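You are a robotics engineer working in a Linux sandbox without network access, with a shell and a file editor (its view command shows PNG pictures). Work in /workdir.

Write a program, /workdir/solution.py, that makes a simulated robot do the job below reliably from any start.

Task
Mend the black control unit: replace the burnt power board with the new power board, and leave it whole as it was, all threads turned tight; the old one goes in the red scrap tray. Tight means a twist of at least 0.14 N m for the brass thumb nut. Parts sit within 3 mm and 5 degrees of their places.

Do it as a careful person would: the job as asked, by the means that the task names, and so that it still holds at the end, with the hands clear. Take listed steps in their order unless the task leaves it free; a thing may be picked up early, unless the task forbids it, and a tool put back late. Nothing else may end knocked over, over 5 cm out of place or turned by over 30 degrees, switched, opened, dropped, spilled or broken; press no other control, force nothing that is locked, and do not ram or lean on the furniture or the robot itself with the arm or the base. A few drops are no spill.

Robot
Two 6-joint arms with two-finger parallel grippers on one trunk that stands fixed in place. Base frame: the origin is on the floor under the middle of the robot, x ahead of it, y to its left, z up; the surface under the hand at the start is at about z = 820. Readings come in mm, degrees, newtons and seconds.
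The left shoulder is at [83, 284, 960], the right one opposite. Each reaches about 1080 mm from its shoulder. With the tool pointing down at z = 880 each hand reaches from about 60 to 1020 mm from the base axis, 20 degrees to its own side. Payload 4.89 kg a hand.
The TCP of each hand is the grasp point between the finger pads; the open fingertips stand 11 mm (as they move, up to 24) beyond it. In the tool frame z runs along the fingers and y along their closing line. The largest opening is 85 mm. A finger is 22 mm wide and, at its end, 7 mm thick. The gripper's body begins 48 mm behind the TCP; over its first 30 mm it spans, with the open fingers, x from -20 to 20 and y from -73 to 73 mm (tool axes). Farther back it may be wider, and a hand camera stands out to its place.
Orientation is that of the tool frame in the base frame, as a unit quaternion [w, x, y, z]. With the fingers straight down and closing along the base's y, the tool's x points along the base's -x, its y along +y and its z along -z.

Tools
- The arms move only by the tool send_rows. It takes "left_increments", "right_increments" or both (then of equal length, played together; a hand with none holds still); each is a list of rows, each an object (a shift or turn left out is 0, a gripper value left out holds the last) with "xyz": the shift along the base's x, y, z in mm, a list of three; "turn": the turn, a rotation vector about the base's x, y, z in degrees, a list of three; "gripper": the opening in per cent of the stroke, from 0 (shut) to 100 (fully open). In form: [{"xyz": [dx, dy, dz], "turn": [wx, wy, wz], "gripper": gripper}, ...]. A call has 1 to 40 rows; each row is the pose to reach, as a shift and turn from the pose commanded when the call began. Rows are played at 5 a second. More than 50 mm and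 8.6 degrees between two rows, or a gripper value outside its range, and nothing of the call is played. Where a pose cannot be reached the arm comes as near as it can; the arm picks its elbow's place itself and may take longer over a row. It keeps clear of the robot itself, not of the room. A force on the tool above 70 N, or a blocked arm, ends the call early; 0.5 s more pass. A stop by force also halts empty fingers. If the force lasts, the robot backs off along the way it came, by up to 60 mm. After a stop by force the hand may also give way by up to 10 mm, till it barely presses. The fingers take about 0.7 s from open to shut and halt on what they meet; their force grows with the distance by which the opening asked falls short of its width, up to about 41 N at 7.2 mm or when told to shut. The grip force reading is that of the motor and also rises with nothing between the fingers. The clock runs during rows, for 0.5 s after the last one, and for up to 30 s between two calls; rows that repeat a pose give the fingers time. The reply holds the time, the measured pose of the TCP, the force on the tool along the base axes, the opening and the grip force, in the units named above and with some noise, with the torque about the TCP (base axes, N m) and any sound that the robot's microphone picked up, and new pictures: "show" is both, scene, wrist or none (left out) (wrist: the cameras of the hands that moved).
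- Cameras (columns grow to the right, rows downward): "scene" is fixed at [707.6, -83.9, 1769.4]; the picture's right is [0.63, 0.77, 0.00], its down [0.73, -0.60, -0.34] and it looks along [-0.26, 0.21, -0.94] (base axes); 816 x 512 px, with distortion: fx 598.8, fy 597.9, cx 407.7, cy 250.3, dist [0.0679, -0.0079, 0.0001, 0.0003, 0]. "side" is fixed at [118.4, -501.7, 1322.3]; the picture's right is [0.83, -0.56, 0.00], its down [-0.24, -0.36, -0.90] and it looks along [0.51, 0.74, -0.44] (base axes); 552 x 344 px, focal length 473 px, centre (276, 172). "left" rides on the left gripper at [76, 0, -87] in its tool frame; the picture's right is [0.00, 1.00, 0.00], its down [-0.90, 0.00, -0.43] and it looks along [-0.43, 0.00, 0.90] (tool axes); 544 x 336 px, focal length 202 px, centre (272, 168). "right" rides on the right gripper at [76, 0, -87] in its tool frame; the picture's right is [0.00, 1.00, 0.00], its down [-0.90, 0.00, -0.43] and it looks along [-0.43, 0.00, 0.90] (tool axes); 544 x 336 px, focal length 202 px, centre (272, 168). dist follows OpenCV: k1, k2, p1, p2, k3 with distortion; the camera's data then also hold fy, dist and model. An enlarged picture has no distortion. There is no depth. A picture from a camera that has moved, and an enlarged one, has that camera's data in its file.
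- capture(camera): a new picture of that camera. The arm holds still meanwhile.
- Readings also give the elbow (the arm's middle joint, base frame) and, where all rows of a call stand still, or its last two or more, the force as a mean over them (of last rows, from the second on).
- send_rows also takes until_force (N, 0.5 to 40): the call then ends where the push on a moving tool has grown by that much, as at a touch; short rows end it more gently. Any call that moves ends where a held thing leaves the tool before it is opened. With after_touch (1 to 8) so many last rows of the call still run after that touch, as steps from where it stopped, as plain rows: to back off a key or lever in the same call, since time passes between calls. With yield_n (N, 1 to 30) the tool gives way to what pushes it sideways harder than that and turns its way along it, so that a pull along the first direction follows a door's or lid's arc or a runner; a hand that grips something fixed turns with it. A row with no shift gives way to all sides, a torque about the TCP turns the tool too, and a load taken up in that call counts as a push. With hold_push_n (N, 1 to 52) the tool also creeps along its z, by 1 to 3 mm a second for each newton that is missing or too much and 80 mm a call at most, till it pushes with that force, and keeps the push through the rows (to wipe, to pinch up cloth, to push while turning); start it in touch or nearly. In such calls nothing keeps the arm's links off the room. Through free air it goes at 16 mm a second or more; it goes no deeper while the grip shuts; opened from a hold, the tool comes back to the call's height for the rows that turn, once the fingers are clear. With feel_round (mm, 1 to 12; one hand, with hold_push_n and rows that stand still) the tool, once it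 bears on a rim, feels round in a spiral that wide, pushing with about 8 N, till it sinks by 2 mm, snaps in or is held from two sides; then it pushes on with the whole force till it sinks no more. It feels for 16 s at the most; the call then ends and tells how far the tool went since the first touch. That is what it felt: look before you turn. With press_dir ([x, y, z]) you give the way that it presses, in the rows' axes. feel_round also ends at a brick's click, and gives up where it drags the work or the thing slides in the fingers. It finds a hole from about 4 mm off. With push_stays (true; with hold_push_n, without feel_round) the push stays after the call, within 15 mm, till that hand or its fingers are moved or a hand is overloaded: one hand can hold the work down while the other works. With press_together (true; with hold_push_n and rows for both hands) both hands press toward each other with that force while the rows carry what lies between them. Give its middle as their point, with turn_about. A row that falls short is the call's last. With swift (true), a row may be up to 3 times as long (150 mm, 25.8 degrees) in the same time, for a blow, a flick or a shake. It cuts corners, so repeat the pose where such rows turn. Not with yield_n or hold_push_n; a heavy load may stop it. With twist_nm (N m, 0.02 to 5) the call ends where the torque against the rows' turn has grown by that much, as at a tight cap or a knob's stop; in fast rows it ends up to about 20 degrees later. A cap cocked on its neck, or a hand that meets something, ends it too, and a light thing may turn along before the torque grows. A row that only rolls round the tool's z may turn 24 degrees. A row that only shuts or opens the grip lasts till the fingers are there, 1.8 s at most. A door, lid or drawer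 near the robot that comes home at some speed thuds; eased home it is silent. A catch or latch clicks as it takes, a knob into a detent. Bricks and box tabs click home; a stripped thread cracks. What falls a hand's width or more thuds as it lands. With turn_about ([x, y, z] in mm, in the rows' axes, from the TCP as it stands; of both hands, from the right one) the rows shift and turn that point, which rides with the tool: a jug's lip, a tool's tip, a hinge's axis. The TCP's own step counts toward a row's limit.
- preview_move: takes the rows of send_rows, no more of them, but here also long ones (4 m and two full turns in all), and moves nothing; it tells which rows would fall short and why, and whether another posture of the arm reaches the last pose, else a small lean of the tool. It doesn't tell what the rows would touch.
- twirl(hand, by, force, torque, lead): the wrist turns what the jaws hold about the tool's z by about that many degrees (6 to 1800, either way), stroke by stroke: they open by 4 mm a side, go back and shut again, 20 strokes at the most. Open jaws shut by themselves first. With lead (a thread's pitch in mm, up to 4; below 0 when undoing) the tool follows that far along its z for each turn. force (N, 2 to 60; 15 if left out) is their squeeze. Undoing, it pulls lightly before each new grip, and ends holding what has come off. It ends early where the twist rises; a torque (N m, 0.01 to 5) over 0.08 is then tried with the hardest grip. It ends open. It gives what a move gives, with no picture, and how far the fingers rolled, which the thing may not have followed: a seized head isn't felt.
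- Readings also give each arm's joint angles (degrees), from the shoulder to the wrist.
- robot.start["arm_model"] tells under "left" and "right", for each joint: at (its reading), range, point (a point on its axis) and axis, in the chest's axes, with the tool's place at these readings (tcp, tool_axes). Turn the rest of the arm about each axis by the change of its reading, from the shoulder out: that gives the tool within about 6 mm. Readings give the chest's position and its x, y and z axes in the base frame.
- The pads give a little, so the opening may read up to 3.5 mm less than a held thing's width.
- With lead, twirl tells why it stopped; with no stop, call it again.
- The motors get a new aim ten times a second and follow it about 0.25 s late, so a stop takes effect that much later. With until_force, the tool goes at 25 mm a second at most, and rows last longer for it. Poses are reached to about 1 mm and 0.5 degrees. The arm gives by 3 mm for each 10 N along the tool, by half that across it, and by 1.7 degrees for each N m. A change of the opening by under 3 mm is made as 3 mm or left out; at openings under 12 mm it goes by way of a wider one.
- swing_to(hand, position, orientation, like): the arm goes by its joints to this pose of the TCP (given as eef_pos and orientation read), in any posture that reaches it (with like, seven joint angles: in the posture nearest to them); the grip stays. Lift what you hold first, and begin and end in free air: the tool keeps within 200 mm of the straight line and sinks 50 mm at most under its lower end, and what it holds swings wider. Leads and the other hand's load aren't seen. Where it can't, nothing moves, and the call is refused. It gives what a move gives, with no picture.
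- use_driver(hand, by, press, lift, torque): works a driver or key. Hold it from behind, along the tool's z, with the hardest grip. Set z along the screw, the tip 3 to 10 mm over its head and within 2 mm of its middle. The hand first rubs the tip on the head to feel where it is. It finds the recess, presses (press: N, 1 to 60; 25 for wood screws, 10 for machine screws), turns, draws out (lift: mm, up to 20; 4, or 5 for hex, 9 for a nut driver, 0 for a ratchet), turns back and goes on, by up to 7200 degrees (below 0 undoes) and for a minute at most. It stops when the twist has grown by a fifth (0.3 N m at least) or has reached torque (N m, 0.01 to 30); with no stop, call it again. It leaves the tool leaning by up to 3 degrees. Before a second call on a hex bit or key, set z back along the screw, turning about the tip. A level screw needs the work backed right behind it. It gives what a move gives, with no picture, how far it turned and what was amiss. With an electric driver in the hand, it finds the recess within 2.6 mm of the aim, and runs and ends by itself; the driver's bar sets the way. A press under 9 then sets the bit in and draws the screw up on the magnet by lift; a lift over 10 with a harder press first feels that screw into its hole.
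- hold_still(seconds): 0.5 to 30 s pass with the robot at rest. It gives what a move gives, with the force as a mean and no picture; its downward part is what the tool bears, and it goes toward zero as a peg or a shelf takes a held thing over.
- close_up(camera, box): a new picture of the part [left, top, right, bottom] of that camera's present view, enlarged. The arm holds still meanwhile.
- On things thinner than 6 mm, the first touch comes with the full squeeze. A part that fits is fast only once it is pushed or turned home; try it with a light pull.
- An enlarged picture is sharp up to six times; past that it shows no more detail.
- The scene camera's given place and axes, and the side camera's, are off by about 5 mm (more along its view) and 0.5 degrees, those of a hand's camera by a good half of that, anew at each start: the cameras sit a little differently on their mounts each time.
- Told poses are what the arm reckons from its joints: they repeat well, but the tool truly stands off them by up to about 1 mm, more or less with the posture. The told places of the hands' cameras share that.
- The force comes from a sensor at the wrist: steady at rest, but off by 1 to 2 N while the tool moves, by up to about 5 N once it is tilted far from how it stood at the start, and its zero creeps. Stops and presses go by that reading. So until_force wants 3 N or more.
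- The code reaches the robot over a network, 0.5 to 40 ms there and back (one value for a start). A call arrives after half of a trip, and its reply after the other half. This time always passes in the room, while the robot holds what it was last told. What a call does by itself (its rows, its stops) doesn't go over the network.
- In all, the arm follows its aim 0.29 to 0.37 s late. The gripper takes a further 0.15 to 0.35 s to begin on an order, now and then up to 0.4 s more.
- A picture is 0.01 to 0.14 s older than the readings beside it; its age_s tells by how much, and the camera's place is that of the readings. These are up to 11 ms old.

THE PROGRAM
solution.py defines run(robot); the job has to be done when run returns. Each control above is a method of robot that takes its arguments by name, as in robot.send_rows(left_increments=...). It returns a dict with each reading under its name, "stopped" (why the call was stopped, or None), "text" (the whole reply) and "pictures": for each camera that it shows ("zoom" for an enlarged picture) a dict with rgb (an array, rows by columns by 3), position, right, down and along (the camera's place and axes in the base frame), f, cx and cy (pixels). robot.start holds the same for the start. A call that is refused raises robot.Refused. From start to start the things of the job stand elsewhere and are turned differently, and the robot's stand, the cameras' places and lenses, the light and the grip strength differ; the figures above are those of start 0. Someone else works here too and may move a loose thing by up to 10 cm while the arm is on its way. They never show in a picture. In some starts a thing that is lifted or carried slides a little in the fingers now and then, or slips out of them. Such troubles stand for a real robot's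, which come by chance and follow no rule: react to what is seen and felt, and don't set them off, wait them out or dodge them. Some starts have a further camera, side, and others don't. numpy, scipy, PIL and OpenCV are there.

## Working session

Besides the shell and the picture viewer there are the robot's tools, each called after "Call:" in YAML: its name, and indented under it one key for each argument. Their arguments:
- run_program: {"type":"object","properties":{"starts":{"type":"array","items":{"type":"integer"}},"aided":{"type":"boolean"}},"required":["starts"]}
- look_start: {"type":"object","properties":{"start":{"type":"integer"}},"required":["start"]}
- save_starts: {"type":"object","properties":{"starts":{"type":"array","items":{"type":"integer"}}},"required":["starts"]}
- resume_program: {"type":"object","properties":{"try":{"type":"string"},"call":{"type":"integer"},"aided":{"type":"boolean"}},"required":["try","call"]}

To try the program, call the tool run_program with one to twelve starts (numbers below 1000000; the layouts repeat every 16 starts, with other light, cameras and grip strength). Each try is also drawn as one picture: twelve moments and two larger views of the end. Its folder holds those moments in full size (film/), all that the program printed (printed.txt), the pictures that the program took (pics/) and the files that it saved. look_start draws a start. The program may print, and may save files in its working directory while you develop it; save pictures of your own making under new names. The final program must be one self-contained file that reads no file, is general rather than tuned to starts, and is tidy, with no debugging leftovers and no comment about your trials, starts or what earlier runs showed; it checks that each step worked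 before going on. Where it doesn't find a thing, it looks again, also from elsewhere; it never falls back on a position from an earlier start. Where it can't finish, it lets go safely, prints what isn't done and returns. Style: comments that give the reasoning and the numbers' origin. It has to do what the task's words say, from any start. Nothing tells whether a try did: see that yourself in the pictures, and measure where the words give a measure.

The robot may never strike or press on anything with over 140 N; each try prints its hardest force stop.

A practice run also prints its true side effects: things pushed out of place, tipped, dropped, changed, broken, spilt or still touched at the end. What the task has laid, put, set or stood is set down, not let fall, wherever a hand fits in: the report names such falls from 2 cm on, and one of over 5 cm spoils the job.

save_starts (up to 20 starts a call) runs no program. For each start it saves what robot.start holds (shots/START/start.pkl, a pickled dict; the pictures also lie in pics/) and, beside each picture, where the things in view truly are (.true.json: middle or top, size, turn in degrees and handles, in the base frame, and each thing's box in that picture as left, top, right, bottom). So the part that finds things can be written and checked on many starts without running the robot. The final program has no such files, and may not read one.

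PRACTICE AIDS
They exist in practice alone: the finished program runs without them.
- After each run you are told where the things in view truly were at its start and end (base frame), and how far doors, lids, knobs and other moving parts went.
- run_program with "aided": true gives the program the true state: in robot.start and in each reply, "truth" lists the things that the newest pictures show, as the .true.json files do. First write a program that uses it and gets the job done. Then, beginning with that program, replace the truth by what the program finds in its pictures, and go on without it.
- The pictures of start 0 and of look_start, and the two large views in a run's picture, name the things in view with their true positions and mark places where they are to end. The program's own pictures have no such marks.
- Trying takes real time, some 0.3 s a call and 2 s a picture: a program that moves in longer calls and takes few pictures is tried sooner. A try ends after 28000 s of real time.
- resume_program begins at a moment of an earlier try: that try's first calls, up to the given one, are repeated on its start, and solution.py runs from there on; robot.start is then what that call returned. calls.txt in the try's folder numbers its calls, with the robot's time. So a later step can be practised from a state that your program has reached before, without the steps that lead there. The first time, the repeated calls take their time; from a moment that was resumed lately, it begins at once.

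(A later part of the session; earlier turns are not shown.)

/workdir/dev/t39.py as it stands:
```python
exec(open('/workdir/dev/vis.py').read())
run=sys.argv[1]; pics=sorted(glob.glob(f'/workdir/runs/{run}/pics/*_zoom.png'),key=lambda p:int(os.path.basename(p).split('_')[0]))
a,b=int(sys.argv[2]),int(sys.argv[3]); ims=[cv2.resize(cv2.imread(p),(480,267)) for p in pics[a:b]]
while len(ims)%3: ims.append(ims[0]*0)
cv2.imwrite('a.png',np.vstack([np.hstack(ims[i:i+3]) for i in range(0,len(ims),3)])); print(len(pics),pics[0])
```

```bash
cd /workdir; cat dev/src/70_repair.py; cat dev/x_drop.py; cat dev/build.sh; cat dev/debug.py
```

```text
# ----------------------------------------------------------------------------
# The repair. Each step starts from what it finds, so that it can be tried again.
# ----------------------------------------------------------------------------

PITCH = 1.0             # of the studs' thread
TURNS = 6.1             # from the thread's start to the lid
TIGHT = 0.14            # N m, as the task says


class Repair(Holding):

    def __init__(self, robot):
        super().__init__(robot)
        self.origin = None      # where the unit stood, if it had to be brought nearer

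    def find_case(self):
        """Look at the case from straight above, with the hand in line with it."""
        def vantage():
            hand = self.hand
            options = [self.case.at @ flat(0, 0, TRANSIT, end) @ DOWN for end in (0, 180)]
            options = [T for T in options if hand.reaches(T)]
            if not options:
                return self.overlook(self.case)
            return hand, min(options, key=lambda T: abs(hand.split(T)[5] - hand.split(hand.aim)[5]))

        self.case.shape = UNIT if self.lid.mounted else CASE
        self.find(self.case, vantage)

    def keep_berths(self, drawing_arm):
        """Keep a place free for each part, the hardest to serve first; tells whether all got one.

        The two power boards, if they have to change grips on their way, share one place.
        """
        for thing in self.things:
            thing.berth = None
        for thing, goals, exact in ((self.new, self.seats(self.new), True),
                                    (self.burnt, self.tray_places(), False)):
            if not self.plan(thing, thing.at, goals, exact):
                self.burnt.berth = self.parking(thing, goals, exact).goal
        for thing in (self.logic, self.lid, *self.nuts):
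            arms = [self.hand, drawing_arm] if thing is self.logic else [self.hand]
            thing.berth = next(self.spots(thing, arms), [None])[0]
            if thing.berth is None:
                return False
        return True

    def workable(self, T):
        """Whether the job can be done, with 6 mm of reach to spare, on a unit that stands at T."""
        standing, farther = self.case.at, pose((6, 0, 0)) @ T
        self.note(self.case, T)
        try:
            drawing = self.rim_hold(farther)
            return (drawing and all(self.lid_hold(farther, seat) for seat in NUT_SEATS)
                    and self.keep_berths(drawing[0]))
        except Setback:
            return False
        finally:
            self.note(self.case, standing)

    def bring_near(self):
        """If the two arms cannot work on the unit where it stands, carry it to where they can."""
        case = self.case

        def planner():
            for thing in self.things:
                thing.berth = None
            distance = np.maximum(*(norm(self.grid - arm.base, axis=-1) for arm in self.arms.values()))
            for goals in itertools.islice(self.spots(case, [self.hand], cost=3 * distance), 15):
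                for goal in sorted(goals, key=lambda goal: apart(goal, case.at)[1])[:8]:
                    plan = self.plan(case, case.at, [goal])
                    if plan and self.workable(goal):
                        return plan
            raise Setback('there is no place where both hands can work on the unit')

        self.find_case()
        if not self.workable(case.at):
            if self.origin is None:
                self.origin = case.at
            self.set_down(self.fetch(case, planner))
            self.chart()

    def put_back(self):
        """A unit that is well within the task's 5 cm and 30 degrees of its place is spared another carry."""
        if self.origin is not None and np.any(np.greater(apart(self.origin, self.case.at), (35, 20))):
            self.set_down(self.take(self.case, [self.origin], False))

    def rolls(self, point, start, end, rise=0.0):
        """Steps that roll the upright hand about a point, from one turn of the wrist to another."""
        shares = np.linspace(0, 1, int(np.ceil(abs(end - start) / 23.8)) + 1)[1:]      # 24 degrees a row
        return [(self.hand.upright(point + UP * rise * s, start + (end - start) * s), None) for s in shares]

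    def regrip(self, point, start, end, opening):
        """Steps that let go of a nut, turn the wrist back and take it again."""
        here = self.hand.upright(point, start)
        return [(here, None), (here, NUT.grip_width + 6), *self.rolls(point, start, end),
                (self.hand.upright(point, end), opening)]

    @contextmanager
    def at_nut(self, nut):
        """Have the hand over a nut and the unit held down; gives the ends of the wrist's stroke."""
        self.find_case()
        found = self.lid_hold(self.case.at, nut.seat)
        if not found:
            raise Setback('no second hand can reach the lid to hold it down')
        low, high, hold = found
        hand, before = self.hand, self.case.at
        waiting = hover(hand.upright(nut.at[:3, 3], (low + high) / 2))
        self.travel(hand, waiting, 28)
        with self.holding(hold):
            # Pressing may have shifted it a little; the two hands now hide much of it.
            if not self.confirm(hand.name, self.case, sure=0.25) or max(apart(before, self.case.at)) > 4:
                raise Setback('the unit has moved')
            try:
                yield low, high
            finally:
                self.let_go(hand)
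                hand.move(waiting)

    def unscrew(self, nut):
        """Turn a nut off its stud and lift it away."""
        hand = self.hand
        with self.at_nut(nut) as (low, high):
            travel = (high - low) / 360 * PITCH
            start = apply(nut.at, (0, 0, NUT.grip_z))
            self.straddle(hand, nut, hand.upright(start, low))
            hand.set_fingers(0)
            for stroke in range(int(2 * TURNS * PITCH / travel)):
                point = start + UP * min(stroke * travel, TURNS * PITCH)
                # An opening of 16 mm squeezes with about 25 N.
                steps = self.regrip(point, high, low, 16) if stroke else []
                hand.play(steps + self.rolls(point, low, high, travel))
                if (stroke + 1) * travel > (TURNS + 0.2) * PITCH:
                    self.clasp(hand, nut, lifted(nut.at, TURNS * PITCH))
                    if self.draw():
                        return self.lift()
                    self.load = None
            raise Setback(f'the {nut.name} does not come off')

    def unplug(self, logic):
        """Draw the logic board out; it is a push fit, which holds more than the case weighs."""
        self.find_case()
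        found = self.rim_hold(self.case.at)
        if not found:
            raise Setback('no second hand can reach the case to hold it down')
        arm, grip, hold = found
        self.travel(arm, logic.at @ grip)
        self.grasp(arm, logic, grip)
        with self.holding(hold):
            if not self.draw(10):       # its plug lets go at about 6 N
                raise Setback('the logic board does not come out')
        self.lift()

    def pick_off(self, lid):
        self.find_case()
        self.fetch(lid, lambda: self.parking(lid))

    def remove(self, thing, draw):
        """Take a part off the unit and leave it on the table."""
        if thing.mounted:
            draw(thing)
            self.park()

    def tray_places(self):
        """Either way along the tray, a board fits in it within 18 degrees."""
        return [self.tray.at @ flat(0, 0, TRAY_FLOOR, end + yaw) for end in (0, 180) for yaw in (0, -18, 18)]

    def scrap(self):
        burnt, tray = self.burnt, self.tray
        if burnt.mounted:
            self.find_case()
        self.find(tray)
        self.set_down(self.take(burnt, self.tray_places(), False))
        self.find(tray)
        T = inv(tray.at) @ burnt.at
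        if np.any(abs(T[:2, 3]) > np.subtract(TRAY.half, POWER.half[1])) or tilt_of(T) > 6:
            raise Setback('the burnt power board is not in the tray')

    def insert(self, thing, tips, rest):
        """Bring a part down over studs or pins with their tips at that height, to rest mm over its seat."""
        hand = self.hand
        self.find_case()
        goal = self.take(thing, self.seats(thing), True)
        entry = tips - thing.seat[2, 3]
        # A part that twice seems too high may have slid down in the fingers; a look will then tell.
        for allowed in (1.5, min(SAG, entry - rest - 3)):
            self.carry(goal)
            height = self.lower(goal, entry, exact=True)
            if rest + 1.5 < height < entry + 3:     # it stands on the tips, or the lid's 3 mm lip on the rim
                hand.play([(hand.aim, None)] * 5, hold_push_n=8, feel_round=4)
                self.check_hold()
                height = self.height_over(goal)
            if -2.5 < height - rest < allowed:
                thing.mounted, thing.at = True, goal
                return
        raise Setback(f'the {thing.name} does not go down into its place')

    def leave_seated(self, thing, rest=0.0):
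        """Let go of a part in its seat, which may have been dragged a little, and see that it lies there."""
        held = self.hand.tool @ inv(self.load.grip)
        self.release(slid(lifted(self.case.at @ thing.seat, rest), held))
        self.travel(self.hand, self.hand.aim, OPEN)
        if not (self.confirm(self.hand.name, thing) and self.sits(thing)):
            self.stray = thing
            raise Setback(f'the {thing.name} does not lie in its place')

    def fit_loose(self, thing, tips, rest=0.0):
        """Fit a part that simply rests in its place."""
        if not thing.mounted:
            self.insert(thing, tips, rest)
            self.leave_seated(thing, rest)

    def fit_logic(self):
        """The logic board rests 1 mm high until about 15 N snap it into its plug."""
        hand, logic = self.hand, self.logic
        if logic.mounted:
            self.find_case()
            grip = self.plan(logic, logic.at, [logic.at], True).grip
            self.travel(hand, logic.at @ grip)
            self.grasp(hand, logic, grip)
        else:
            self.insert(logic, STUD_TIP, 1)
        snapped, zero = False, hand.read('force')[2]
        while not snapped and hand.read('force')[2] < zero + 28 and self.height_over(logic.at) > -4:
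            snapped = 'snap' in hand.play([(lifted(hand.aim, -depth), None) for depth in (1, 2, 2)])['text']
        pressed = hand.read('force')[2] > zero + 25
        hand.move(hand.tool)
        self.leave_seated(logic)
        if not (snapped or pressed):
            raise Setback('the logic board does not snap in')

    def tighten(self, point, start):
        """Turn a nut on with the hardest grip, 2 degrees at a time; returns the greatest twist.

        It goes from snug to tight within 4 degrees. Half as much again as the task asks
        covers the sensor's noise and the thread's friction.
        """
        hand, twist = self.hand, 0.0
        zero = hand.read('moment')[2]
        hand.set_fingers(0)
        for turn in np.arange(start - 2, start - 61, -2):
            hand.play([(hand.upright(point, turn), None)] * 2)
            twist = max(twist, hand.read('moment')[2] - zero)
            if twist > 1.5 * TIGHT:
                break
        return twist, turn

    def fit_nut(self, nut):
        hand = self.hand
        self.fit_loose(nut, STUD_TIP, NUT_REST)
        with self.at_nut(nut) as (low, high):
            travel = (high - low) / 360 * PITCH
            point = apply(nut.at, (0, 0, NUT.grip_z + 1))
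            self.straddle(hand, nut, hand.upright(point, high))
            turn = high
            for turns in (TURNS + 0.3, 1, 1, 2):
                for _ in range(int(np.ceil(turns * PITCH / travel))):
                    # 1.5 mm of push start the thread; so light a grip slips once the nut is snug.
                    pushed = point - 1.5 * UP
                    hand.play(self.regrip(point, turn, high, 17) + [(hand.upright(pushed, high), None)]
                              + self.rolls(pushed, high, low, -travel))
                    turn = low
                hand.play(self.regrip(point, turn, high, None) + [(hand.upright(point, high), None)])
                twist, turn = self.tighten(point, high)
                if hand.read('gripper_width') < 14:
                    self.stray = nut
                    raise Setback(f'the {nut.name} has come off its stud')
                if twist > 1.35 * TIGHT:
                    return
            raise Setback(f'the {nut.name} does not come tight')

    def steps(self):
        """What has to be done, in its order: words, method and arguments."""
        return [
            ('find the things', self.survey),
            ('bring the unit within reach', self.bring_near),
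            ('calibrate the camera', self.calibrate),
            *((f'take off the {nut.name}', self.remove, nut, self.unscrew) for nut in self.nuts),
            ('take off the lid', self.remove, self.lid, self.pick_off),
            ('take out the logic board', self.remove, self.logic, self.unplug),
            ('lay the burnt power board in the scrap tray', self.scrap),
            ('fit the new power board', self.fit_loose, self.new, PIN_TIP),
            ('plug in the logic board', self.fit_logic),
            ('put on the lid', self.fit_loose, self.lid, STUD_TIP),
            *((f'screw the {nut.name} tight', self.fit_nut, nut) for nut in self.nuts),
            ('put the unit back', self.put_back),
        ]

    def withdraw(self):
        """Set down what is still held, wherever it first touches, and take both hands away."""
        self.let_go(*self.arms.values())
        if self.load:
            with suppress(Setback):
                self.park()
        if self.load:
            self.drop_off()
            self.let_go(*self.arms.values())
        for arm in self.arms.values():
            self.rest(arm)


def run(robot):
    repair = Repair(robot)
    steps = repair.steps()
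    try:
        while steps:
            repair.persist(*steps[0][1:])
            del steps[0]
    except (Setback, robot.Refused) as reason:
        print(f'Stopped: {reason}. Not done:', '; '.join(step[0] for step in steps))
    try:
        repair.withdraw()
    except (Setback, robot.Refused) as reason:
        print(f'The hands could not be taken away: {reason}.')
ATTEMPTS = 5
def run(robot):
    rep = Repair(_Robot(robot)); seed = int(np.asarray(robot.start['pictures']['scene']['rgb']).sum()); rng = np.random.default_rng(seed)
    drops = {'take off the lid': (rep.lid, 2, 5, 100), 'take out the logic board': (rep.logic, 2, 5, 90), 'lay the burnt power board in the scrap tray': (rep.new, 4, 5, 80)}
    try:
        for words, *step in rep.steps():
            if words.startswith('lay the burnt'): drop_test(rep, rep.burnt, rng, 25, 80)
            rep.persist(*step)
            if words in drops:
                thing, n, lo, hi = drops[words]
                for _ in range(n): drop_test(rep, thing, rng, lo, hi)
                if thing.mounted and thing is not rep.new: rep.persist(*step)
        print('Done')
    except (Setback, robot.Refused) as e:
        print('Stopped', e)
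    rep.withdraw()
cd /workdir; cat dev/src/*.py > dev/final.py; if [ "$1" = final ]; then cp dev/final.py solution.py; else cat dev/final.py dev/debug.py $1 > solution.py; fi; python -c "import solution" && wc -l solution.py


# ---- development wrapper ----
import pickle as _pk, sys as _sys, time as _tm, traceback as _tb
np.set_printoptions(precision=2, suppress=True, linewidth=200)
_log = open('log.txt', 'w'); _n = dict(call=0, pic=0); _fits = []
def show(T): return np.r_[T[:3, 3], yaw_of(T), turn_of(inv(levelled(T)) @ T)[:2]]
def LOG(*a): print(*a, file=_log, flush=True)
def _who():
    names = [f.name for f in _tb.extract_stack()[:-2] if not f.name.startswith(('_', '<')) and f.name not in ('run', 'play', 'main')]
    return '.'.join(names[-3:])
class _Robot:
    def __init__(s, r): s._r = r; s.start = r.start; s.Refused = r.Refused
    def __getattr__(s, k):
        def call(**kw):
            o = getattr(s._r, k)(**kw); _n['call'] += 1
            if k == 'close_up': _n['pic'] = _n['call']; o['pictures']['zoom']['call'] = _n['call']
            return o
        return call
_play = Arm.play
def play(self, steps, **o):
    r = _play(self, steps, **o); e = inv(steps[-1][0]) @ self.tool
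    extra = [l for l in r['text'].split('\n') if not l.startswith(('time_s', 'left_', 'right_', 'chest', 'right joints', 'left joints', 'stopped', 'truth'))]
    LOG('%3d t%.1f %s %s n%d' % (_n['call'], r['time_s'], self.name[0], _who(), len(steps)), self.split(self.tool).round(1), 'e', (self.tool - steps[-1][0])[:3, 3].round(1), round(norm(turn_of(e)), 2),
        'F', self.read('force'), 'Mz', self.read('moment')[2], 'w', self.read('gripper_width'), (r['stopped'] or '')[:60], ' '.join(extra)[:120])
    return r
Arm.play = play
_vi = View.__init__
def _init(self, p, mount=np.eye(4)): _vi(self, p, mount); self.call = p.get('call')
View.__init__ = _init
_fit = fit
def fit(views, shape, guess, slack, reach, calibrate=False):
    m0 = views[0].mount
    T, q = _fit(views, shape, guess, slack, reach, calibrate)
    name = [k for k, v in globals().items() if v is shape and k.isupper()][0]
    LOG('      fit', views[0].call, _who(), name, 'q %.2f' % q, show(T), 'd', show(inv(guess) @ T), *((views[0].mount[:3, 3], turn_of(views[0].mount)) if calibrate else ()))
    _fits.append(dict(calls=[v.call for v in views], shape=name, guess=guess, slack=slack, reach=reach, T=T, q=q, mount=views[0].mount, m0=m0, who=_who()))
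    _pk.dump(_fits, open('fits.pkl', 'wb'))
    return T, q
_seek = seek
def seek(view, shape, middle, radius, z):
    r = _seek(view, shape, middle, radius, z); LOG('      seek', view.call, z, [(round(float(s), 2), show(T)[[0, 1, 3]]) for s, T in r]); return r
_run = run
def run(robot):
    t = _tm.time(); _run(_Robot(robot)); LOG('wall', _tm.time() - t)
def _trace(cls, name, fmt):
    f = getattr(cls, name)
    def g(self, *a, **k):
        r = f(self, *a, **k); LOG('      ' + name, *fmt(self, r, *a)); return r
    setattr(cls, name, g)
_trace(Repair, 'lower', lambda s, r, *a: (s.load.thing.name, '%.1f' % r))
_trace(Repair, 'tighten', lambda s, r, *a: ('%.2f' % r[0], 'after %.0f' % (a[1] - r[1])))
_trace(Repair, 'slide', lambda s, r, b, n: (s.load.thing.name, _who(), '%.2f' % r, (inv(n) - inv(b))[:3, 3], turn_of(inv(n) @ b)))
_trace(Repair, 'locate', lambda s, r, t: (t.name, show(t.at), 'tilt %.0f' % tilt_of(t.at), 'sits', s.sits(t)))
_trace(Repair, 'parking', lambda s, r, t, *a: (t.name, r.arm.name, show(r.goal)))
_persist = Repair.persist
def _p(self, step, *a):
    LOG('STEP', _n['call'], step.__name__, *[x.name for x in a if isinstance(x, Thing)]); return _persist(self, step, *a)
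Repair.persist = _p
_si = Setback.__init__
def _sb(self, *a): _si(self, *a); LOG('SETBACK', _n['call'], *a)
Setback.__init__ = _sb
_trace(Repair, 'locate_nut', lambda s, r, t: (t.name, show(t.at), 'tilt %.0f' % tilt_of(t.at), 'sits', s.sits(t)))
_trace(Repair, 'way_out', lambda s, r, t: (t.name, r[0].arm.name, 'w', r[0].width, 'lean %.0f skew %.0f cost %.1f' % (lean_of(r[0].at), apart(r[0].at, t.at @ r[0].grip)[1], r[0].cost), 'goal', r[1][:2, 3], 'tilt %.0f lean %.0f' % (tilt_of(r[1]), lean_of(r[1] @ r[0].grip))))
_fb = fit_body
def fit_body(*a):
    T, q = _fb(*a); LOG('      body', [e.view.call for e in a[0]], 'q %.0f' % q, show(T), 'tilt %.0f' % tilt_of(T)); return T, q
```

```bash
cd /workdir; cat dev/state.py; grep -h leant runs/039*/log.txt | head; for s in 2; do grep -n -E "DROP|RECOVERED|STATE|SETBACK|locate|way_out|body|STEP" runs/039_start$s/log.txt | cut -c1-220 | tail -60; done
```

```text
# ---- state dump / restore for resumed tries ----
import zlib as _zl, base64 as _b64
_states = {}
def dump_state(rep, tag):
    start = dict(rep.robot.start); start['pictures'] = {k: {**v, 'rgb': np.asarray(v['rgb']).shape} for k, v in start['pictures'].items()}
    s = dict(tag=tag, call=_n['call'], start={k: v for k, v in start.items() if k != 'truth'},
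             things=[dict(at=t.at, mounted=t.mounted, berth=t.berth) for t in rep.things], unit=rep.case.shape is UNIT,
             bare=np.packbits(rep.bare), specks=np.packbits(rep.specks), origin=rep.origin, stray=rep.things.index(rep.stray) if rep.stray else None,
             readings={k: v for k, v in rep.hand.readings.items() if k not in ('pictures', 'text', 'truth')},
             arms={n: dict(mount=a.mount, calibrated=a.calibrated, aim=a.aim) for n, a in rep.arms.items()})
    _states[_n['call']] = _zl.compress(_pk.dumps(s)); _pk.dump(_states, open('states.pkl', 'wb')); LOG('STATE', _n['call'], tag)
def restore_state(robot, blob):
    s = _pk.loads(_zl.decompress(_b64.b64decode(blob))); start = s['start']
    for v in start['pictures'].values(): v['rgb'] = np.zeros(v['rgb'], np.uint8)
    robot.start = start; rep = Repair(robot); _n['call'] = s['call']
    for t, d in zip(rep.things, s['things']): t.at, t.mounted, t.berth = d['at'], d['mounted'], d['berth']
    rep.case.shape = UNIT if s['unit'] else CASE; rep.origin = s['origin']; rep.stray = None if s['stray'] is None else rep.things[s['stray']]
    rep.bare, rep.specks = (np.unpackbits(s[k])[:rep.bare.size].reshape(rep.bare.shape).astype(bool) for k in ('bare', 'specks'))
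    rep.hand.readings.update(s['readings'])
    for n, a in rep.arms.items(): a.mount, a.calibrated, a.aim = (s['arms'][n][k] for k in ('mount', 'calibrated', 'aim'))
    return rep
def drop_test(rep, thing, rng, lo, hi):
    """Take a part, let it fall near the case, photograph, then recover."""
    done = []
    def step():
        if done: return
        rep.find_case()
        goal = rep.take(thing, rep.tray_places(), False) if thing is rep.burnt else rep.take(thing, rep.seats(thing), True)
        arm, grip = rep.load.arm, rep.load.grip
        for _ in range(200):
            d = rng.uniform(lo, hi); T = goal @ flat(*(d * heading(rng.uniform(0, 360))), rng.normal(0, .4 * d))
            outer = apply(T, list(itertools.product((-thing.shape.half[0], 0, thing.shape.half[0]), (-thing.shape.half[1], 0, thing.shape.half[1]), [0])))
            ok = rep.at_points(distance_transform_edt(rep.bare, CELL), outer).min() > (3 if thing is rep.burnt else 15)
            if ok and arm.reaches(hover(T @ grip)): break
        rep.travel(arm, T @ grip, step=30); rep.check_hold(); arm.set_fingers(32); arm.set_fingers(0); done.append(1)
        LOG('DROP', _n['call'], thing.name, show(inv(rep.case.at) @ T)[[0, 1, 3]])
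        rep.load, rep.stray = None, thing; rep.note(thing, flat(*T[:2, 3], TABLE, yaw_of(T)))
        arm.move(arm.aim); dump_state(rep, 'dropped ' + thing.name)
        raise Setback('.')
    rep.persist(step); LOG('RECOVERED', _n['call'], thing.name, thing.mounted)
237:DROP 221 lid [ 22.74 -17.48  -7.66]
239:STATE 222 dropped lid
240:SETBACK 222 .
244:      body [224, 226, 228] q 10356 [590.23 -81.07 869.33  18.12  25.8    2.09] tilt 26
245:      fit 224 g.locate.sharpened LID q 0.73 [589.27 -79.96 867.06  17.79  22.06   2.07] d [-0.49  0.22 -2.65 -0.28 -3.73 -0.17]
246:      locate lid [589.27 -79.96 867.06  17.79  22.06   2.07] tilt 22 sits False
247:      way_out lid right w 48 lean 3 skew 0 cost -4.9 goal [ 787. -150.] tilt 0 lean 20
262:RECOVERED 242 lid False
263:STEP 242 remove logic board
297:STEP 271 step
314:DROP 286 logic board [-37.75  43.43 -22.69]
316:STATE 287 dropped logic board
317:SETBACK 287 .
321:      body [289, 291, 293] q 8020 [501.73 -16.14 842.15  21.73 -40.46   1.28] tilt 40
322:      fit 289 g.locate.sharpened LOGIC q 0.92 [501.96 -16.55 842.1   23.07 -38.97   2.91] d [ 0.07 -0.32 -0.33  2.12  1.44  0.41]
323:      locate logic board [501.96 -16.55 842.1   23.07 -38.97   2.91] tilt 39 sits False
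324:      way_out logic board right w 26 lean 3 skew 0 cost -4.8 goal [733. -45.] tilt 0 lean 40
340:RECOVERED 308 logic board False
341:STEP 308 step
357:SETBACK 322 the logic board is not in the fingers
361:      body [324, 326, 328] q 8109 [ 662.34  -27.7   845.2  -158.2    -0.89  -24.08] tilt 24
365:      body [324, 326, 328, 330, 332, 334] q 8895 [661.73 -27.85 845.32  21.57  -1.25  24.11] tilt 24
366:      fit 330 g.locate.sharpened LOGIC q 0.93 [661.86 -27.93 844.12  23.34   0.33  23.62] d [ 0.57 -0.1  -1.06  1.61  0.88 -0.51]
367:      locate logic board [661.86 -27.93 844.12  23.34   0.33  23.62] tilt 24 sits False
368:      way_out logic board right w 18 lean 4 skew 0 cost -4.8 goal [706. -27.] tilt 0 lean 20
399:SETBACK 363 the logic board is not in the fingers
403:      body [365, 367, 369] q 10941 [585.93 -54.06 871.87  -5.19  27.52 -13.15] tilt 30
407:      body [365, 367, 369, 371, 373, 375] q 11159 [585.9  -53.88 871.24  -4.93  26.41 -12.99] tilt 29
408:      fit 371 g.locate.sharpened LOGIC q 0.79 [585.99 -53.17 871.23  -2.82  26.86 -13.77] d [ 0.02  0.63 -0.34  2.2   0.97  0.19]
409:      locate logic board [585.99 -53.17 871.23  -2.82  26.86 -13.77] tilt 30 sits False
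410:      way_out logic board right w 26 lean 16 skew 0 cost -4.2 goal [706. -27.] tilt 0 lean 20
441:DROP 404 logic board [-4.94  6.37  1.79]
443:STATE 405 dropped logic board
444:SETBACK 405 .
448:      body [407, 409, 411] q 12782 [ 549.55  -55.79  877.91 -157.18   32.5    -1.58] tilt 33
449:      fit 407 g.locate.sharpened LOGIC q 0.78 [ 549.73  -56.47  877.59 -154.9    31.72   -2.72] d [ 0.09  0.41 -0.65  2.55 -0.68  0.23]
450:      locate logic board [ 549.73  -56.47  877.59 -154.9    31.72   -2.72] tilt 32 sits False
451:      way_out logic board right w 26 lean 9 skew 0 cost -4.6 goal [733. -45.] tilt 0 lean 40
466:RECOVERED 425 logic board False
467:STEP 425 step
485:DROP 440 burnt power board [-42.22 157.55 -69.56]
487:STATE 441 dropped burnt power board
488:SETBACK 441 .
492:      body [443, 445, 447] q 3872 [436.62  55.87 845.87 -34.   160.89   0.72] tilt 161
493:      locate burnt power board [436.62  55.87 845.87 -34.   160.89   0.72] tilt 161 sits False
494:      way_out burnt power board right w 58 lean 19 skew 0 cost 7.6 goal [ 634. -168.] tilt 180 lean 5
498:SETBACK 450 something was in the way of the fingers at the burnt power board
505:      body [455, 457, 459] q 3862 [436.78  55.82 845.41 -33.05 162.03   0.78] tilt 162
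506:      locate burnt power board [436.78  55.82 845.41 -33.05 162.03   0.78] tilt 162 sits False
507:      way_out burnt power board right w 58 lean 18 skew 0 cost 8.0 goal [ 634. -168.] tilt 180 lean 0
511:SETBACK 462 something was in the way of the fingers at the burnt power board
518:      body [467, 469, 471] q 3761 [436.45  55.52 846.21 -33.79 160.7    0.8 ] tilt 160
519:      locate burnt power board [436.45  55.52 846.21 -33.79 160.7    0.8 ] tilt 160 sits False
520:      way_out burnt power board right w 58 lean 20 skew 0 cost 8.8 goal [ 634. -168.] tilt 180 lean 0
525:SETBACK 475 the burnt power board is not in the fingers
533:      body [481, 483, 485] q 1755 [402.09  25.25 846.42 -31.25 145.53  -4.56] tilt 144
537:      body [481, 483, 485, 487, 489, 491] q 1619 [402.1   24.39 846.19 -31.6  145.06  -4.16] tilt 144
538:      locate burnt power board [402.1   24.39 846.19 -31.6  145.06  -4.16] tilt 144 sits False
539:      way_out burnt power board right w 58 lean 36 skew 0 cost 14.8 goal [ 634. -168.] tilt 180 lean 25
543:SETBACK 494 something was in the way of the fingers at the burnt power board
```

```bash
cd /workdir; ls runs/039_start2 | head -20; grep -n -E "DROP|RECOVERED|STATE|SETBACK|locate|way_out|body|STEP" runs/039_start7/log.txt | cut -c1-220 | tail -30
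```

```text
calls.txt
film
film.png
fits.pkl
log.txt
pics
printed.txt
solution.py
states.pkl
1:STEP 0 survey
20:STEP 24 bring_near
23:STEP 26 calibrate
33:STEP 40 remove first thumb nut
76:STEP 79 remove second thumb nut
119:STEP 118 remove lid
137:SETBACK 131 the lid is not in the fingers
141:      body [133, 135, 137] q 13929 [ 776.3  -239.34  821.37 -113.06   -0.62   -0.04] tilt 1
145:      body [133, 135, 137, 139, 141, 143] q 13919 [ 776.04 -239.07  821.58 -112.94    0.99    0.02] tilt 1
146:      fit 139 g.locate.sharpened LID q 0.86 [ 776.48 -239.12  820.26 -113.19   -0.13    0.07] d [-0.12  0.4  -1.32 -0.25 -1.12  0.04]
147:      locate lid [ 776.48 -239.12  820.   -113.19    0.      0.  ] tilt 0 sits False
148:STEP 143 step
165:DROP 158 lid [ 7.54 38.74 -5.48]
167:STATE 159 dropped lid
168:SETBACK 159 .
172:      body [161, 163, 165] q 8074 [ 825.   -208.5   839.08   88.03  176.68    0.04] tilt 177
176:      body [161, 163, 165, 167, 169, 171] q 9776 [ 825.62 -209.06  840.33   88.5  -179.97   -0.  ] tilt 180
177:      locate lid [ 825.62 -209.06  839.05   88.5  -179.97   -0.  ] tilt 180 sits False
178:SETBACK 171 the fingers cannot get at the lid
182:      body [173, 175, 177] q 11647 [ 825.83 -209.26  840.39  -91.38  178.65    0.01] tilt 179
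183:      locate lid [ 825.83 -209.26  839.37  -91.38  178.65    0.01] tilt 179 sits False
184:SETBACK 177 the fingers cannot get at the lid
188:      body [179, 181, 183] q 11614 [ 825.52 -209.43  840.52  -91.42  179.18    0.01] tilt 179
189:      locate lid [ 825.52 -209.43  839.39  -91.42  179.18    0.01] tilt 179 sits False
190:SETBACK 183 the fingers cannot get at the lid
194:      body [185, 187, 189] q 11637 [ 825.91 -209.17  839.97  -91.58  178.74    0.01] tilt 179
195:      locate lid [ 825.91 -209.17  839.36  -91.58  178.74    0.01] tilt 179 sits False
196:SETBACK 189 the fingers cannot get at the lid
```

```bash
cd /workdir; sed -n 485,545p runs/039_start2/log.txt | cut -c1-230; python dev/t39.py 039_start2 443 447
```

```text
DROP 440 burnt power board [-42.22 157.55 -69.56]
441 t925.4 r persist.step.move n2 [457.2  63.9 932.1   0.2   0.4 -85.4] e [ 0.2 -0.5  0.1] 0.35 F [ 0.6 -0.6 -0.1] Mz 0.0 w 0.0  
STATE 441 dropped burnt power board
SETBACK 441 .
442 t927.0 r circle.travel.move n5 [457.2  64.  970.4  -0.4   0.1  -0.2] e [ 0.4 -0.6  0.4] 0.51 F [ 0.5 -0.8 -0.2] Mz -0.02 w 85.3  
444 t929.8 r circle.travel.move n7 [457.2  64.4 970.4   0.2  -0.  119.8] e [ 0.4 -0.2  0.4] 0.33 F [ 0.4 -0.5 -0.3] Mz -0.02 w 85.3  
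446 t933.6 r circle.travel.move n12 [ 457.    64.2  969.9    0.1    0.3 -120.2] e [ 0.2 -0.4 -0.1] 0.43 F [0.5 0.  0. ] Mz 0.01 w 85.3  
      body [443, 445, 447] q 3872 [436.62  55.87 845.87 -34.   160.89   0.72] tilt 161
      locate burnt power board [436.62  55.87 845.87 -34.   160.89   0.72] tilt 161 sits False
      way_out burnt power board right w 58 lean 19 skew 0 cost 7.6 goal [ 634. -168.] tilt 180 lean 5
448 t959.5 r shift.travel.move n14 [441.3  65.  932.2 -17.    8.7 107.9] e [-0.1 -0.5  0.2] 0.26 F [ 0.5 -0.5 -0.4] Mz -0.02 w 69.2  
449 t963.0 r lay_flat.shift.feel n14 [441.8  64.7 877.  -17.    8.7 107.8] e [ 0.4 -0.8  0.1] 0.35 F [ 0.6  0.  -0.2] Mz 0.0 w 69.2  
450 t964.2 r lay_flat.shift.feel n10 [440.6  62.7 870.9 -16.9   8.7 108. ] e [ 3.1  4.8 18.6] 0.27 F [ 0.3 -1.   1.5] Mz -0.02 w 69.2 stopped in row 3 (right hand): the force on the tool changed 
SETBACK 450 something was in the way of the fingers at the burnt power board
451 t965.2 r lay_flat.shift.set_fingers n2 [440.6  62.8 870.9 -16.9   8.7 108. ] e [0.  0.1 0. ] 0.0 F [ 0.3 -0.9  1.3] Mz -0.02 w 69.2  
452 t966.9 r recover.lay_flat.shift n5 [445.   70.2 895.3 -17.    8.7 107.6] e [ 0.5 -0.  -0.2] 0.15 F [ 0.6 -0.4 -0.6] Mz -0.03 w 69.2  
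453 t968.1 r shift.rise.move n3 [445.2  70.4 932.2 -17.    8.7 107.6] e [0.7 0.2 0.2] 0.15 F [ 0.5 -0.6 -0.6] Mz -0.05 w 69.2  
454 t970.5 r circle.travel.move n9 [436.6  55.4 969.5  -0.    0.1  -0.3] e [-0.  -0.5 -0.5] 0.37 F [ 0.5 -0.4 -0.2] Mz -0.02 w 85.3  
456 t973.3 r circle.travel.move n7 [436.7  56.4 969.5  -0.2  -0.2 120.2] e [ 0.1  0.5 -0.5] 0.36 F [ 0.4 -0.4  0.1] Mz -0.01 w 85.3  
458 t977.1 r circle.travel.move n12 [ 436.7   56.4  969.4    0.1    0.1 -120. ] e [ 0.1  0.5 -0.6] 0.12 F [ 0.2 -0.2  0.2] Mz 0.01 w 85.3  
      body [455, 457, 459] q 3862 [436.78  55.82 845.41 -33.05 162.03   0.78] tilt 162
      locate burnt power board [436.78  55.82 845.41 -33.05 162.03   0.78] tilt 162 sits False
      way_out burnt power board right w 58 lean 18 skew 0 cost 8.0 goal [ 634. -168.] tilt 180 lean 0
460 t1000.7 r shift.travel.move n6 [444.   63.  931.5 -13.3  12.7 -71.4] e [ 0.1 -0.2 -0.5] 0.2 F [ 0.2 -0.4 -0.6] Mz -0.02 w 69.2  
461 t1004.1 r lay_flat.shift.feel n14 [444.2  63.4 876.1 -13.2  12.7 -71.6] e [ 0.3  0.2 -0.5] 0.16 F [ 0.3 -0.6 -0.3] Mz -0.01 w 69.2  
462 t1005.3 r lay_flat.shift.feel n10 [443.   62.1 870.3 -13.2  12.7 -71.6] e [ 4.7  4.7 18.4] 0.16 F [ 0.5 -0.5 -0.6] Mz -0.03 w 69.2 stopped in row 3 (right hand): the force on the tool changed 
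SETBACK 462 something was in the way of the fingers at the burnt power board
463 t1006.3 r lay_flat.shift.set_fingers n2 [442.8  62.2 870.2 -13.2  12.7 -71.6] e [-0.2  0.1 -0.1] 0.0 F [ 0.5 -0.5 -0.4] Mz -0.02 w 69.2  
464 t1008.0 r recover.lay_flat.shift n5 [448.4  67.7 894.9 -13.2  12.7 -71.7] e [-0.3 -0.3 -0.1] 0.0 F [ 0.2 -0.7 -1. ] Mz -0.03 w 69.2  
465 t1009.2 r shift.rise.move n3 [448.8  67.9 932.2 -13.2  12.7 -71.7] e [ 0.1 -0.1  0.2] 0.0 F [ 0.3 -0.6 -1.2] Mz -0.03 w 69.2  
466 t1011.2 r circle.travel.move n7 [436.6  55.5 969.9   0.1   0.    0. ] e [-0.2 -0.3 -0.1] 0.12 F [ 0.6 -0.6 -0.4] Mz -0.02 w 85.3  
468 t1014.1 r circle.travel.move n7 [436.8  55.5 969.7  -0.2  -0.1 120.4] e [ 0.  -0.3 -0.3] 0.47 F [ 0.6 -0.2  0. ] Mz -0.01 w 85.3  
470 t1017.9 r circle.travel.move n12 [ 436.8   55.4  969.8   -0.1   -0.1 -119.9] e [ 0.  -0.4 -0.2] 0.13 F [ 0.9 -0.3 -0.1] Mz 0.0 w 85.3  
      body [467, 469, 471] q 3761 [436.45  55.52 846.21 -33.79 160.7    0.8 ] tilt 160
      locate burnt power board [436.45  55.52 846.21 -33.79 160.7    0.8 ] tilt 160 sits False
      way_out burnt power board right w 58 lean 20 skew 0 cost 8.8 goal [ 634. -168.] tilt 180 lean 0
472 t1044.1 r shift.travel.move n14 [468.7  46.7 931.6 -14.3  13.6 110.9] e [-0.2 -0.1 -0.4] 0.48 F [ 0.3 -0.3 -0.5] Mz -0.01 w 69.2  
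473 t1047.5 r lay_flat.shift.feel n14 [469.1  47.  875.  -14.3  13.5 110.8] e [ 0.2  0.2 -0.4] 0.34 F [ 0.4 -0.6 -0.7] Mz -0.02 w 69.2  
474 t1050.0 r lay_flat.shift.feel n10 [463.9  40.9 853.8 -14.2  13.4 111. ] e [1.  0.4 2.9] 0.33 F [ 0.6 -0.6  0.2] Mz -0.03 w 69.2 stopped in row 10 (right hand): the force on the tool change 
475 t1055.8 r lay_flat.shift.set_fingers n2 [466.3  43.9 873.1 -13.   12.1 110.8] e [ 2.4  3.  19.3] 1.77 F [-3.9 -2.6 45.8] Mz 0.01 w 28.3  
SETBACK 475 the burnt power board is not in the fingers
476 t1058.8 r lay_flat.shift.set_fingers n2 [470.9  47.7 890.3 -11.1  10.4 110.9] e [ 7.   6.8 36.5] 4.31 F [ 0.3 -0.7 -0.5] Mz -0.01 w 69.7  right hand out of reach, approached as far as the arm can: row 1 (row 1: the arm can't t
477 t1060.5 r recover.lay_flat.shift n5 [469.3  47.7 878.2 -11.1  10.4 110.8] e [-0.6  0.5 -0.1] 4.31 F [ 0.2 -0.7 -0.7] Mz -0.01 w 69.7  
478 t1061.9 r shift.rise.move n4 [469.7  47.4 932.2 -11.1  10.4 110.9] e [-0.2  0.2  0.2] 4.31 F [ 0.4 -0.5 -1. ] Mz -0.01 w 69.7  
479 t1062.9 r shift.rise.move n2 [469.8  47.  932.1 -14.3  13.2 110.8] e [-0.1 -0.2  0.1] 0.26 F [ 0.1 -0.5 -0.8] Mz 0.0 w 69.7  
480 t1065.3 r circle.travel.move n9 [436.9  56.1 969.6   0.1   0.4  -0.3] e [ 0.4  0.6 -0.4] 0.53 F [ 0.6 -0.4  0.3] Mz -0.01 w 85.3  
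482 t1068.1 r circle.travel.move n7 [436.3  55.2 969.7  -0.2  -0.1 120.1] e [-0.2 -0.3 -0.3] 0.26 F [ 0.5 -0.2  0.2] Mz -0.01 w 85.3  
484 t1072.0 r circle.travel.move n12 [ 436.4   55.6  969.4    0.1   -0.1 -120. ] e [-0.1  0.1 -0.6] 0.13 F [ 0.5 -0.5  0.3] Mz 0.0 w 85.3  
      body [481, 483, 485] q 1755 [402.09  25.25 846.42 -31.25 145.53  -4.56] tilt 144
486 t1094.0 r circle.travel.move n7 [402.   25.2 970.    0.2   0.3   0.1] e [-0.1 -0.1  0. ] 0.43 F [ 0.4 -0.1  0.1] Mz 0.01 w 85.3  
488 t1096.6 r circle.travel.move n7 [402.1  25.1 969.5  -0.5   0.1 120.2] e [ 0.  -0.2 -0.5] 0.48 F [ 0.5 -0.2  0.2] Mz 0.01 w 85.3  
490 t1100.3 r circle.travel.move n12 [ 402.    25.3  969.7    0.2    0.  -120.2] e [-0.1  0.  -0.3] 0.27 F [ 0.4 -0.7  0.1] Mz 0.01 w 85.3  
      body [481, 483, 485, 487, 489, 491] q 1619 [402.1   24.39 846.19 -31.6  145.06  -4.16] tilt 144
      locate burnt power board [402.1   24.39 846.19 -31.6  145.06  -4.16] tilt 144 sits False
      way_out burnt power board right w 58 lean 36 skew 0 cost 14.8 goal [ 634. -168.] tilt 180 lean 25
492 t1127.4 r shift.travel.move n16 [444.8  17.6 931.7 -18.   31.1 102.2] e [ 0.3 -0.3 -0.3] 0.34 F [-1.2 -1.2 -1.6] Mz 0.01 w 69.2  
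493 t1130.6 r lay_flat.shift.feel n13 [444.7  18.  878.6 -18.2  31.  102.1] e [0.2 0.1 0.2] 0.41 F [-1.1 -1.2 -0.1] Mz 0.0 w 69.2  
494 t1131.7 r lay_flat.shift.feel n10 [442.8  17.1 876.3 -18.   31.  102. ] e [11.4  6.7 19. ] 0.3 F [-0.9 -1.1 -0.3] Mz 0.03 w 69.7 stopped in row 3 (right hand): the force on the tool changed 
SETBACK 494 something was in the way of the fingers at the burnt power board
495 t1132.7 r lay_flat.shift.set_fingers n2 [442.8  17.2 876.3 -18.2  31.  102.1] e [0.  0.1 0. ] 0.16 F [-0.7 -1.1 -0.2] Mz 0.02 w 69.7  
496 t1134.4 r recover.lay_flat.shift n5 [456.1  25.2 896.9 -18.2  31.  102.3] e [ 0.1  0.4 -0.5] 0.16 F [-0.6 -1.1 -2.1] Mz -0.01 w 69.2  Traceback (most recent call last):
  File "/workdir/dev/t39.py", line 5, in <module>
    cv2.imwrite('a.png',np.vstack([np.hstack(ims[i:i+3]) for i in range(0,len(ims),3)])); print(len(pics),pics[0])
                        ~~~~~~~~~^^^^^^^^^^^^^^^^^^^^^^^^^^^^^^^^^^^^^^^^^^^^^^^^^^^^^^
    return _nx.concatenate(arrs, 0, dtype=dtype, casting=casting)
           ~~~~~~~~~~~~~~~^^^^^^^^^^^^^^^^^^^^^^^^^^^^^^^^^^^^^^^
ValueError: need at least one array to concatenate
```

View /workdir/dev/a.png

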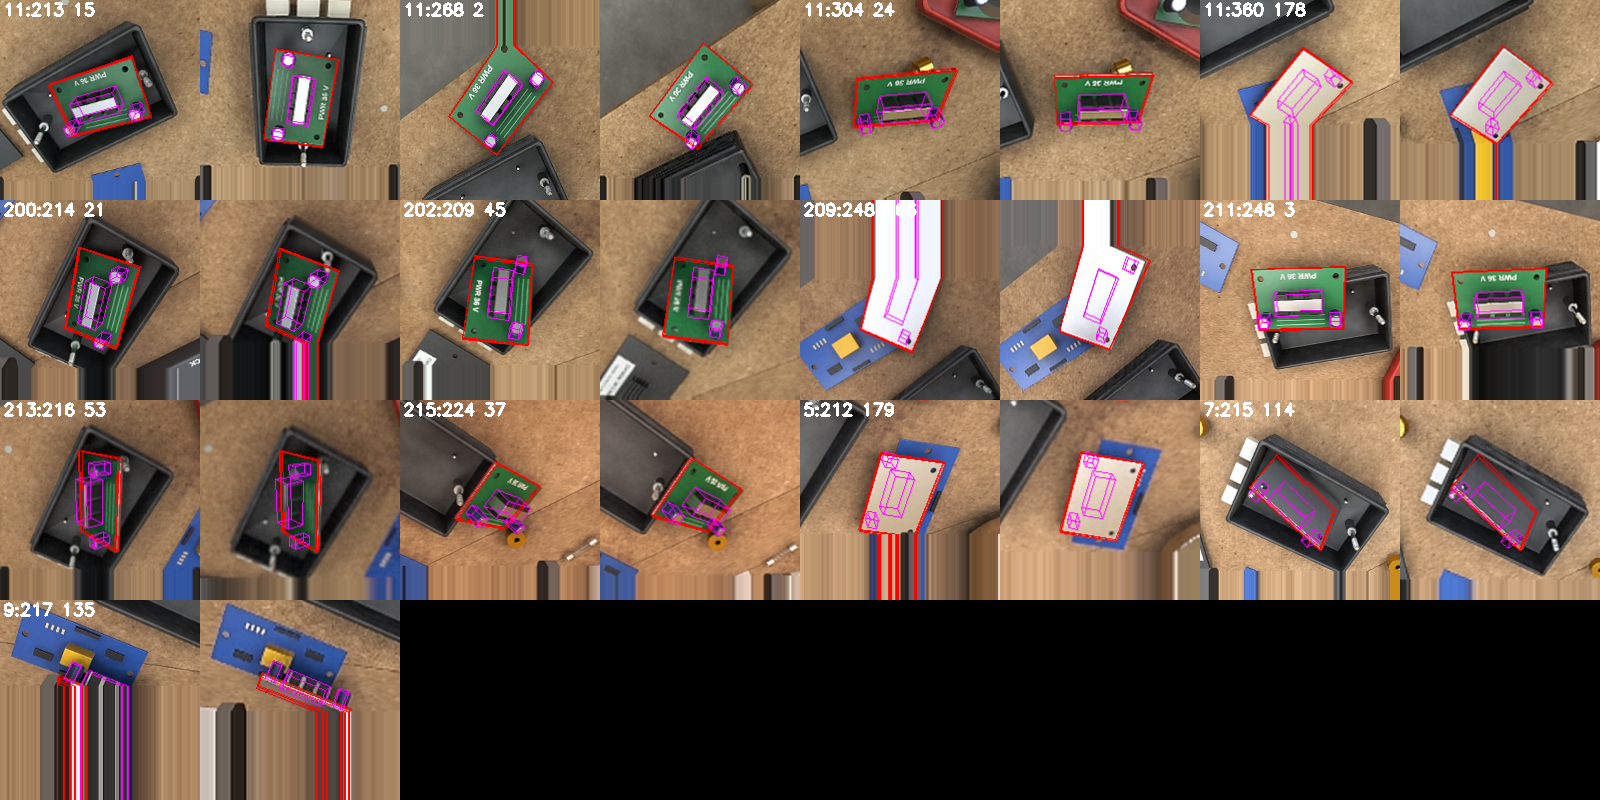

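```bash
cd /workdir/dev; cat t39.py; ls ../runs/039_start2/pics | sed -n '1,5p;200,210p'; ls ../runs/039_start2/pics | wc -l; cat t33.py | head -40
```

```text
exec(open('/workdir/dev/vis.py').read())
run=sys.argv[1]; pics=sorted(glob.glob(f'/workdir/runs/{run}/pics/*_zoom.png'),key=lambda p:int(os.path.basename(p).split('_')[0]))
a,b=int(sys.argv[2]),int(sys.argv[3]); ims=[cv2.resize(cv2.imread(p),(480,267)) for p in pics[a:b]]
while len(ims)%3: ims.append(ims[0]*0)
cv2.imwrite('a.png',np.vstack([np.hstack(ims[i:i+3]) for i in range(0,len(ims),3)])); print(len(pics),pics[0])
000_left.json
000_left.png
000_right.json
000_right.png
000_scene.json
437_zoom.png
439_zoom.json
439_zoom.png
441_zoom.json
441_zoom.png
446_zoom.json
446_zoom.png
455_zoom.json
455_zoom.png
457_zoom.json
457_zoom.png
250
exec(open('/workdir/dev/ds.py').read().split("if __name__")[0])
SH=[CASE,TRAY,POWER,BURNT,LOGIC,LID,NUT,NUT]
def draw_body(im, view, body, T, k=1):
    for b in body:
        cs = np.array(list(itertools.product((-1, 1), repeat=3))); uv = (view.project(apply(T @ b.at, b.half * cs))[0] + .5) * k
        for i, j in itertools.combinations(range(8), 2):
            if np.sum(cs[i] != cs[j]) == 1: cv2.line(im, tuple(np.int32(uv[i])), tuple(np.int32(uv[j])), (0, 0, 255) if b.at[2,3] < 5 else (255, 0, 255), 1)
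def crop(view, body, T, size=200):
    uv, px = view.project(T[:3, 3]); k = size / (190 / px)
    im = cv2.resize(view.rgb[..., ::-1].astype(np.uint8), None, fx=k, fy=k, interpolation=cv2.INTER_CUBIC); draw_body(im, view, body, T, k)
    return cv2.getRectSubPix(im, (size, size), tuple(map(float, uv * k)))
def setup(s, i):
    blocks = [b for j, t in enumerate(s['things']) if j != i and t['at'] is not None and norm((t['at'] - s['things'][i]['at'])[:2, 3]) < 300 for b in placed(SH[j].body, t['at'])]
    grid = level_grid((700, -120), 630, TABLE, CELL); bare = binary_erosion(np.unpackbits(s['bare'])[:grid[..., 0].size].reshape(grid.shape[:2]).astype(bool), iterations=4)
    def isbare(p):
        cells = np.rint((p[..., 1::-1] - grid[0, 0, 1::-1]) / CELL).astype(int); return bare[tuple(np.moveaxis(np.clip(cells, 0, len(bare) - 1), -1, 0))]
    return blocks, isbare
def job(a):
    run, c, s, i, views = a; blocks, isbare = setup(s, i); t = time.time(); body = SH[i].body
    for v in views:
        if v.f < 210: v.rgb = v.rgb[:203]
    T, q = fit_body([Evidence(v,blocks,isbare) for v in views], body, s['things'][i]['at'][:3, 3], blocks); t = time.time() - t
    mid = lambda T: apply(T, (0, 0, SH[i].height / 2)).round()
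    extra = ''
    if tilt_of(T) < 60:
        P, a = max((fit(views, SH[i], T @ H, FREE_SLACK, 4) for H in (np.eye(4), HALF_TURN)[:1 + (i == 2)]), key=lambda f: f[1]); extra = f'| edges {a:.2f} {tilt_of(P):.0f} {mid(P)}'
    im = np.hstack([crop(v, body, T) for v in views[:2]]); cv2.putText(im, f'{run[9:]}:{c} {tilt_of(T):.0f}', (3, 15), 0, .55, (255, 255, 255), 2)
    return f'{run[9:]}:{c} q {q:.0f} tilt {tilt_of(T):.0f} {mid(T)} t {t:.0f} {extra}', im, (run, c, T)
if __name__ == '__main__':
    import multiprocessing as mp
    res = mp.Pool(2).map(job, drops(sys.argv[1]))
    ims = [r[1] for r in res]; print('\n'.join(r[0] for r in res)); pickle.dump([r[2] for r in res], open(f'/workdir/dev/poses_{sys.argv[1][:3]}.pkl', 'wb'))
    while len(ims) % 4: ims.append(ims[0] * 0)
    cv2.imwrite('/workdir/dev/a.png', np.vstack([np.hstack(ims[i:i + 4]) for i in range(0, len(ims), 4)]))
```

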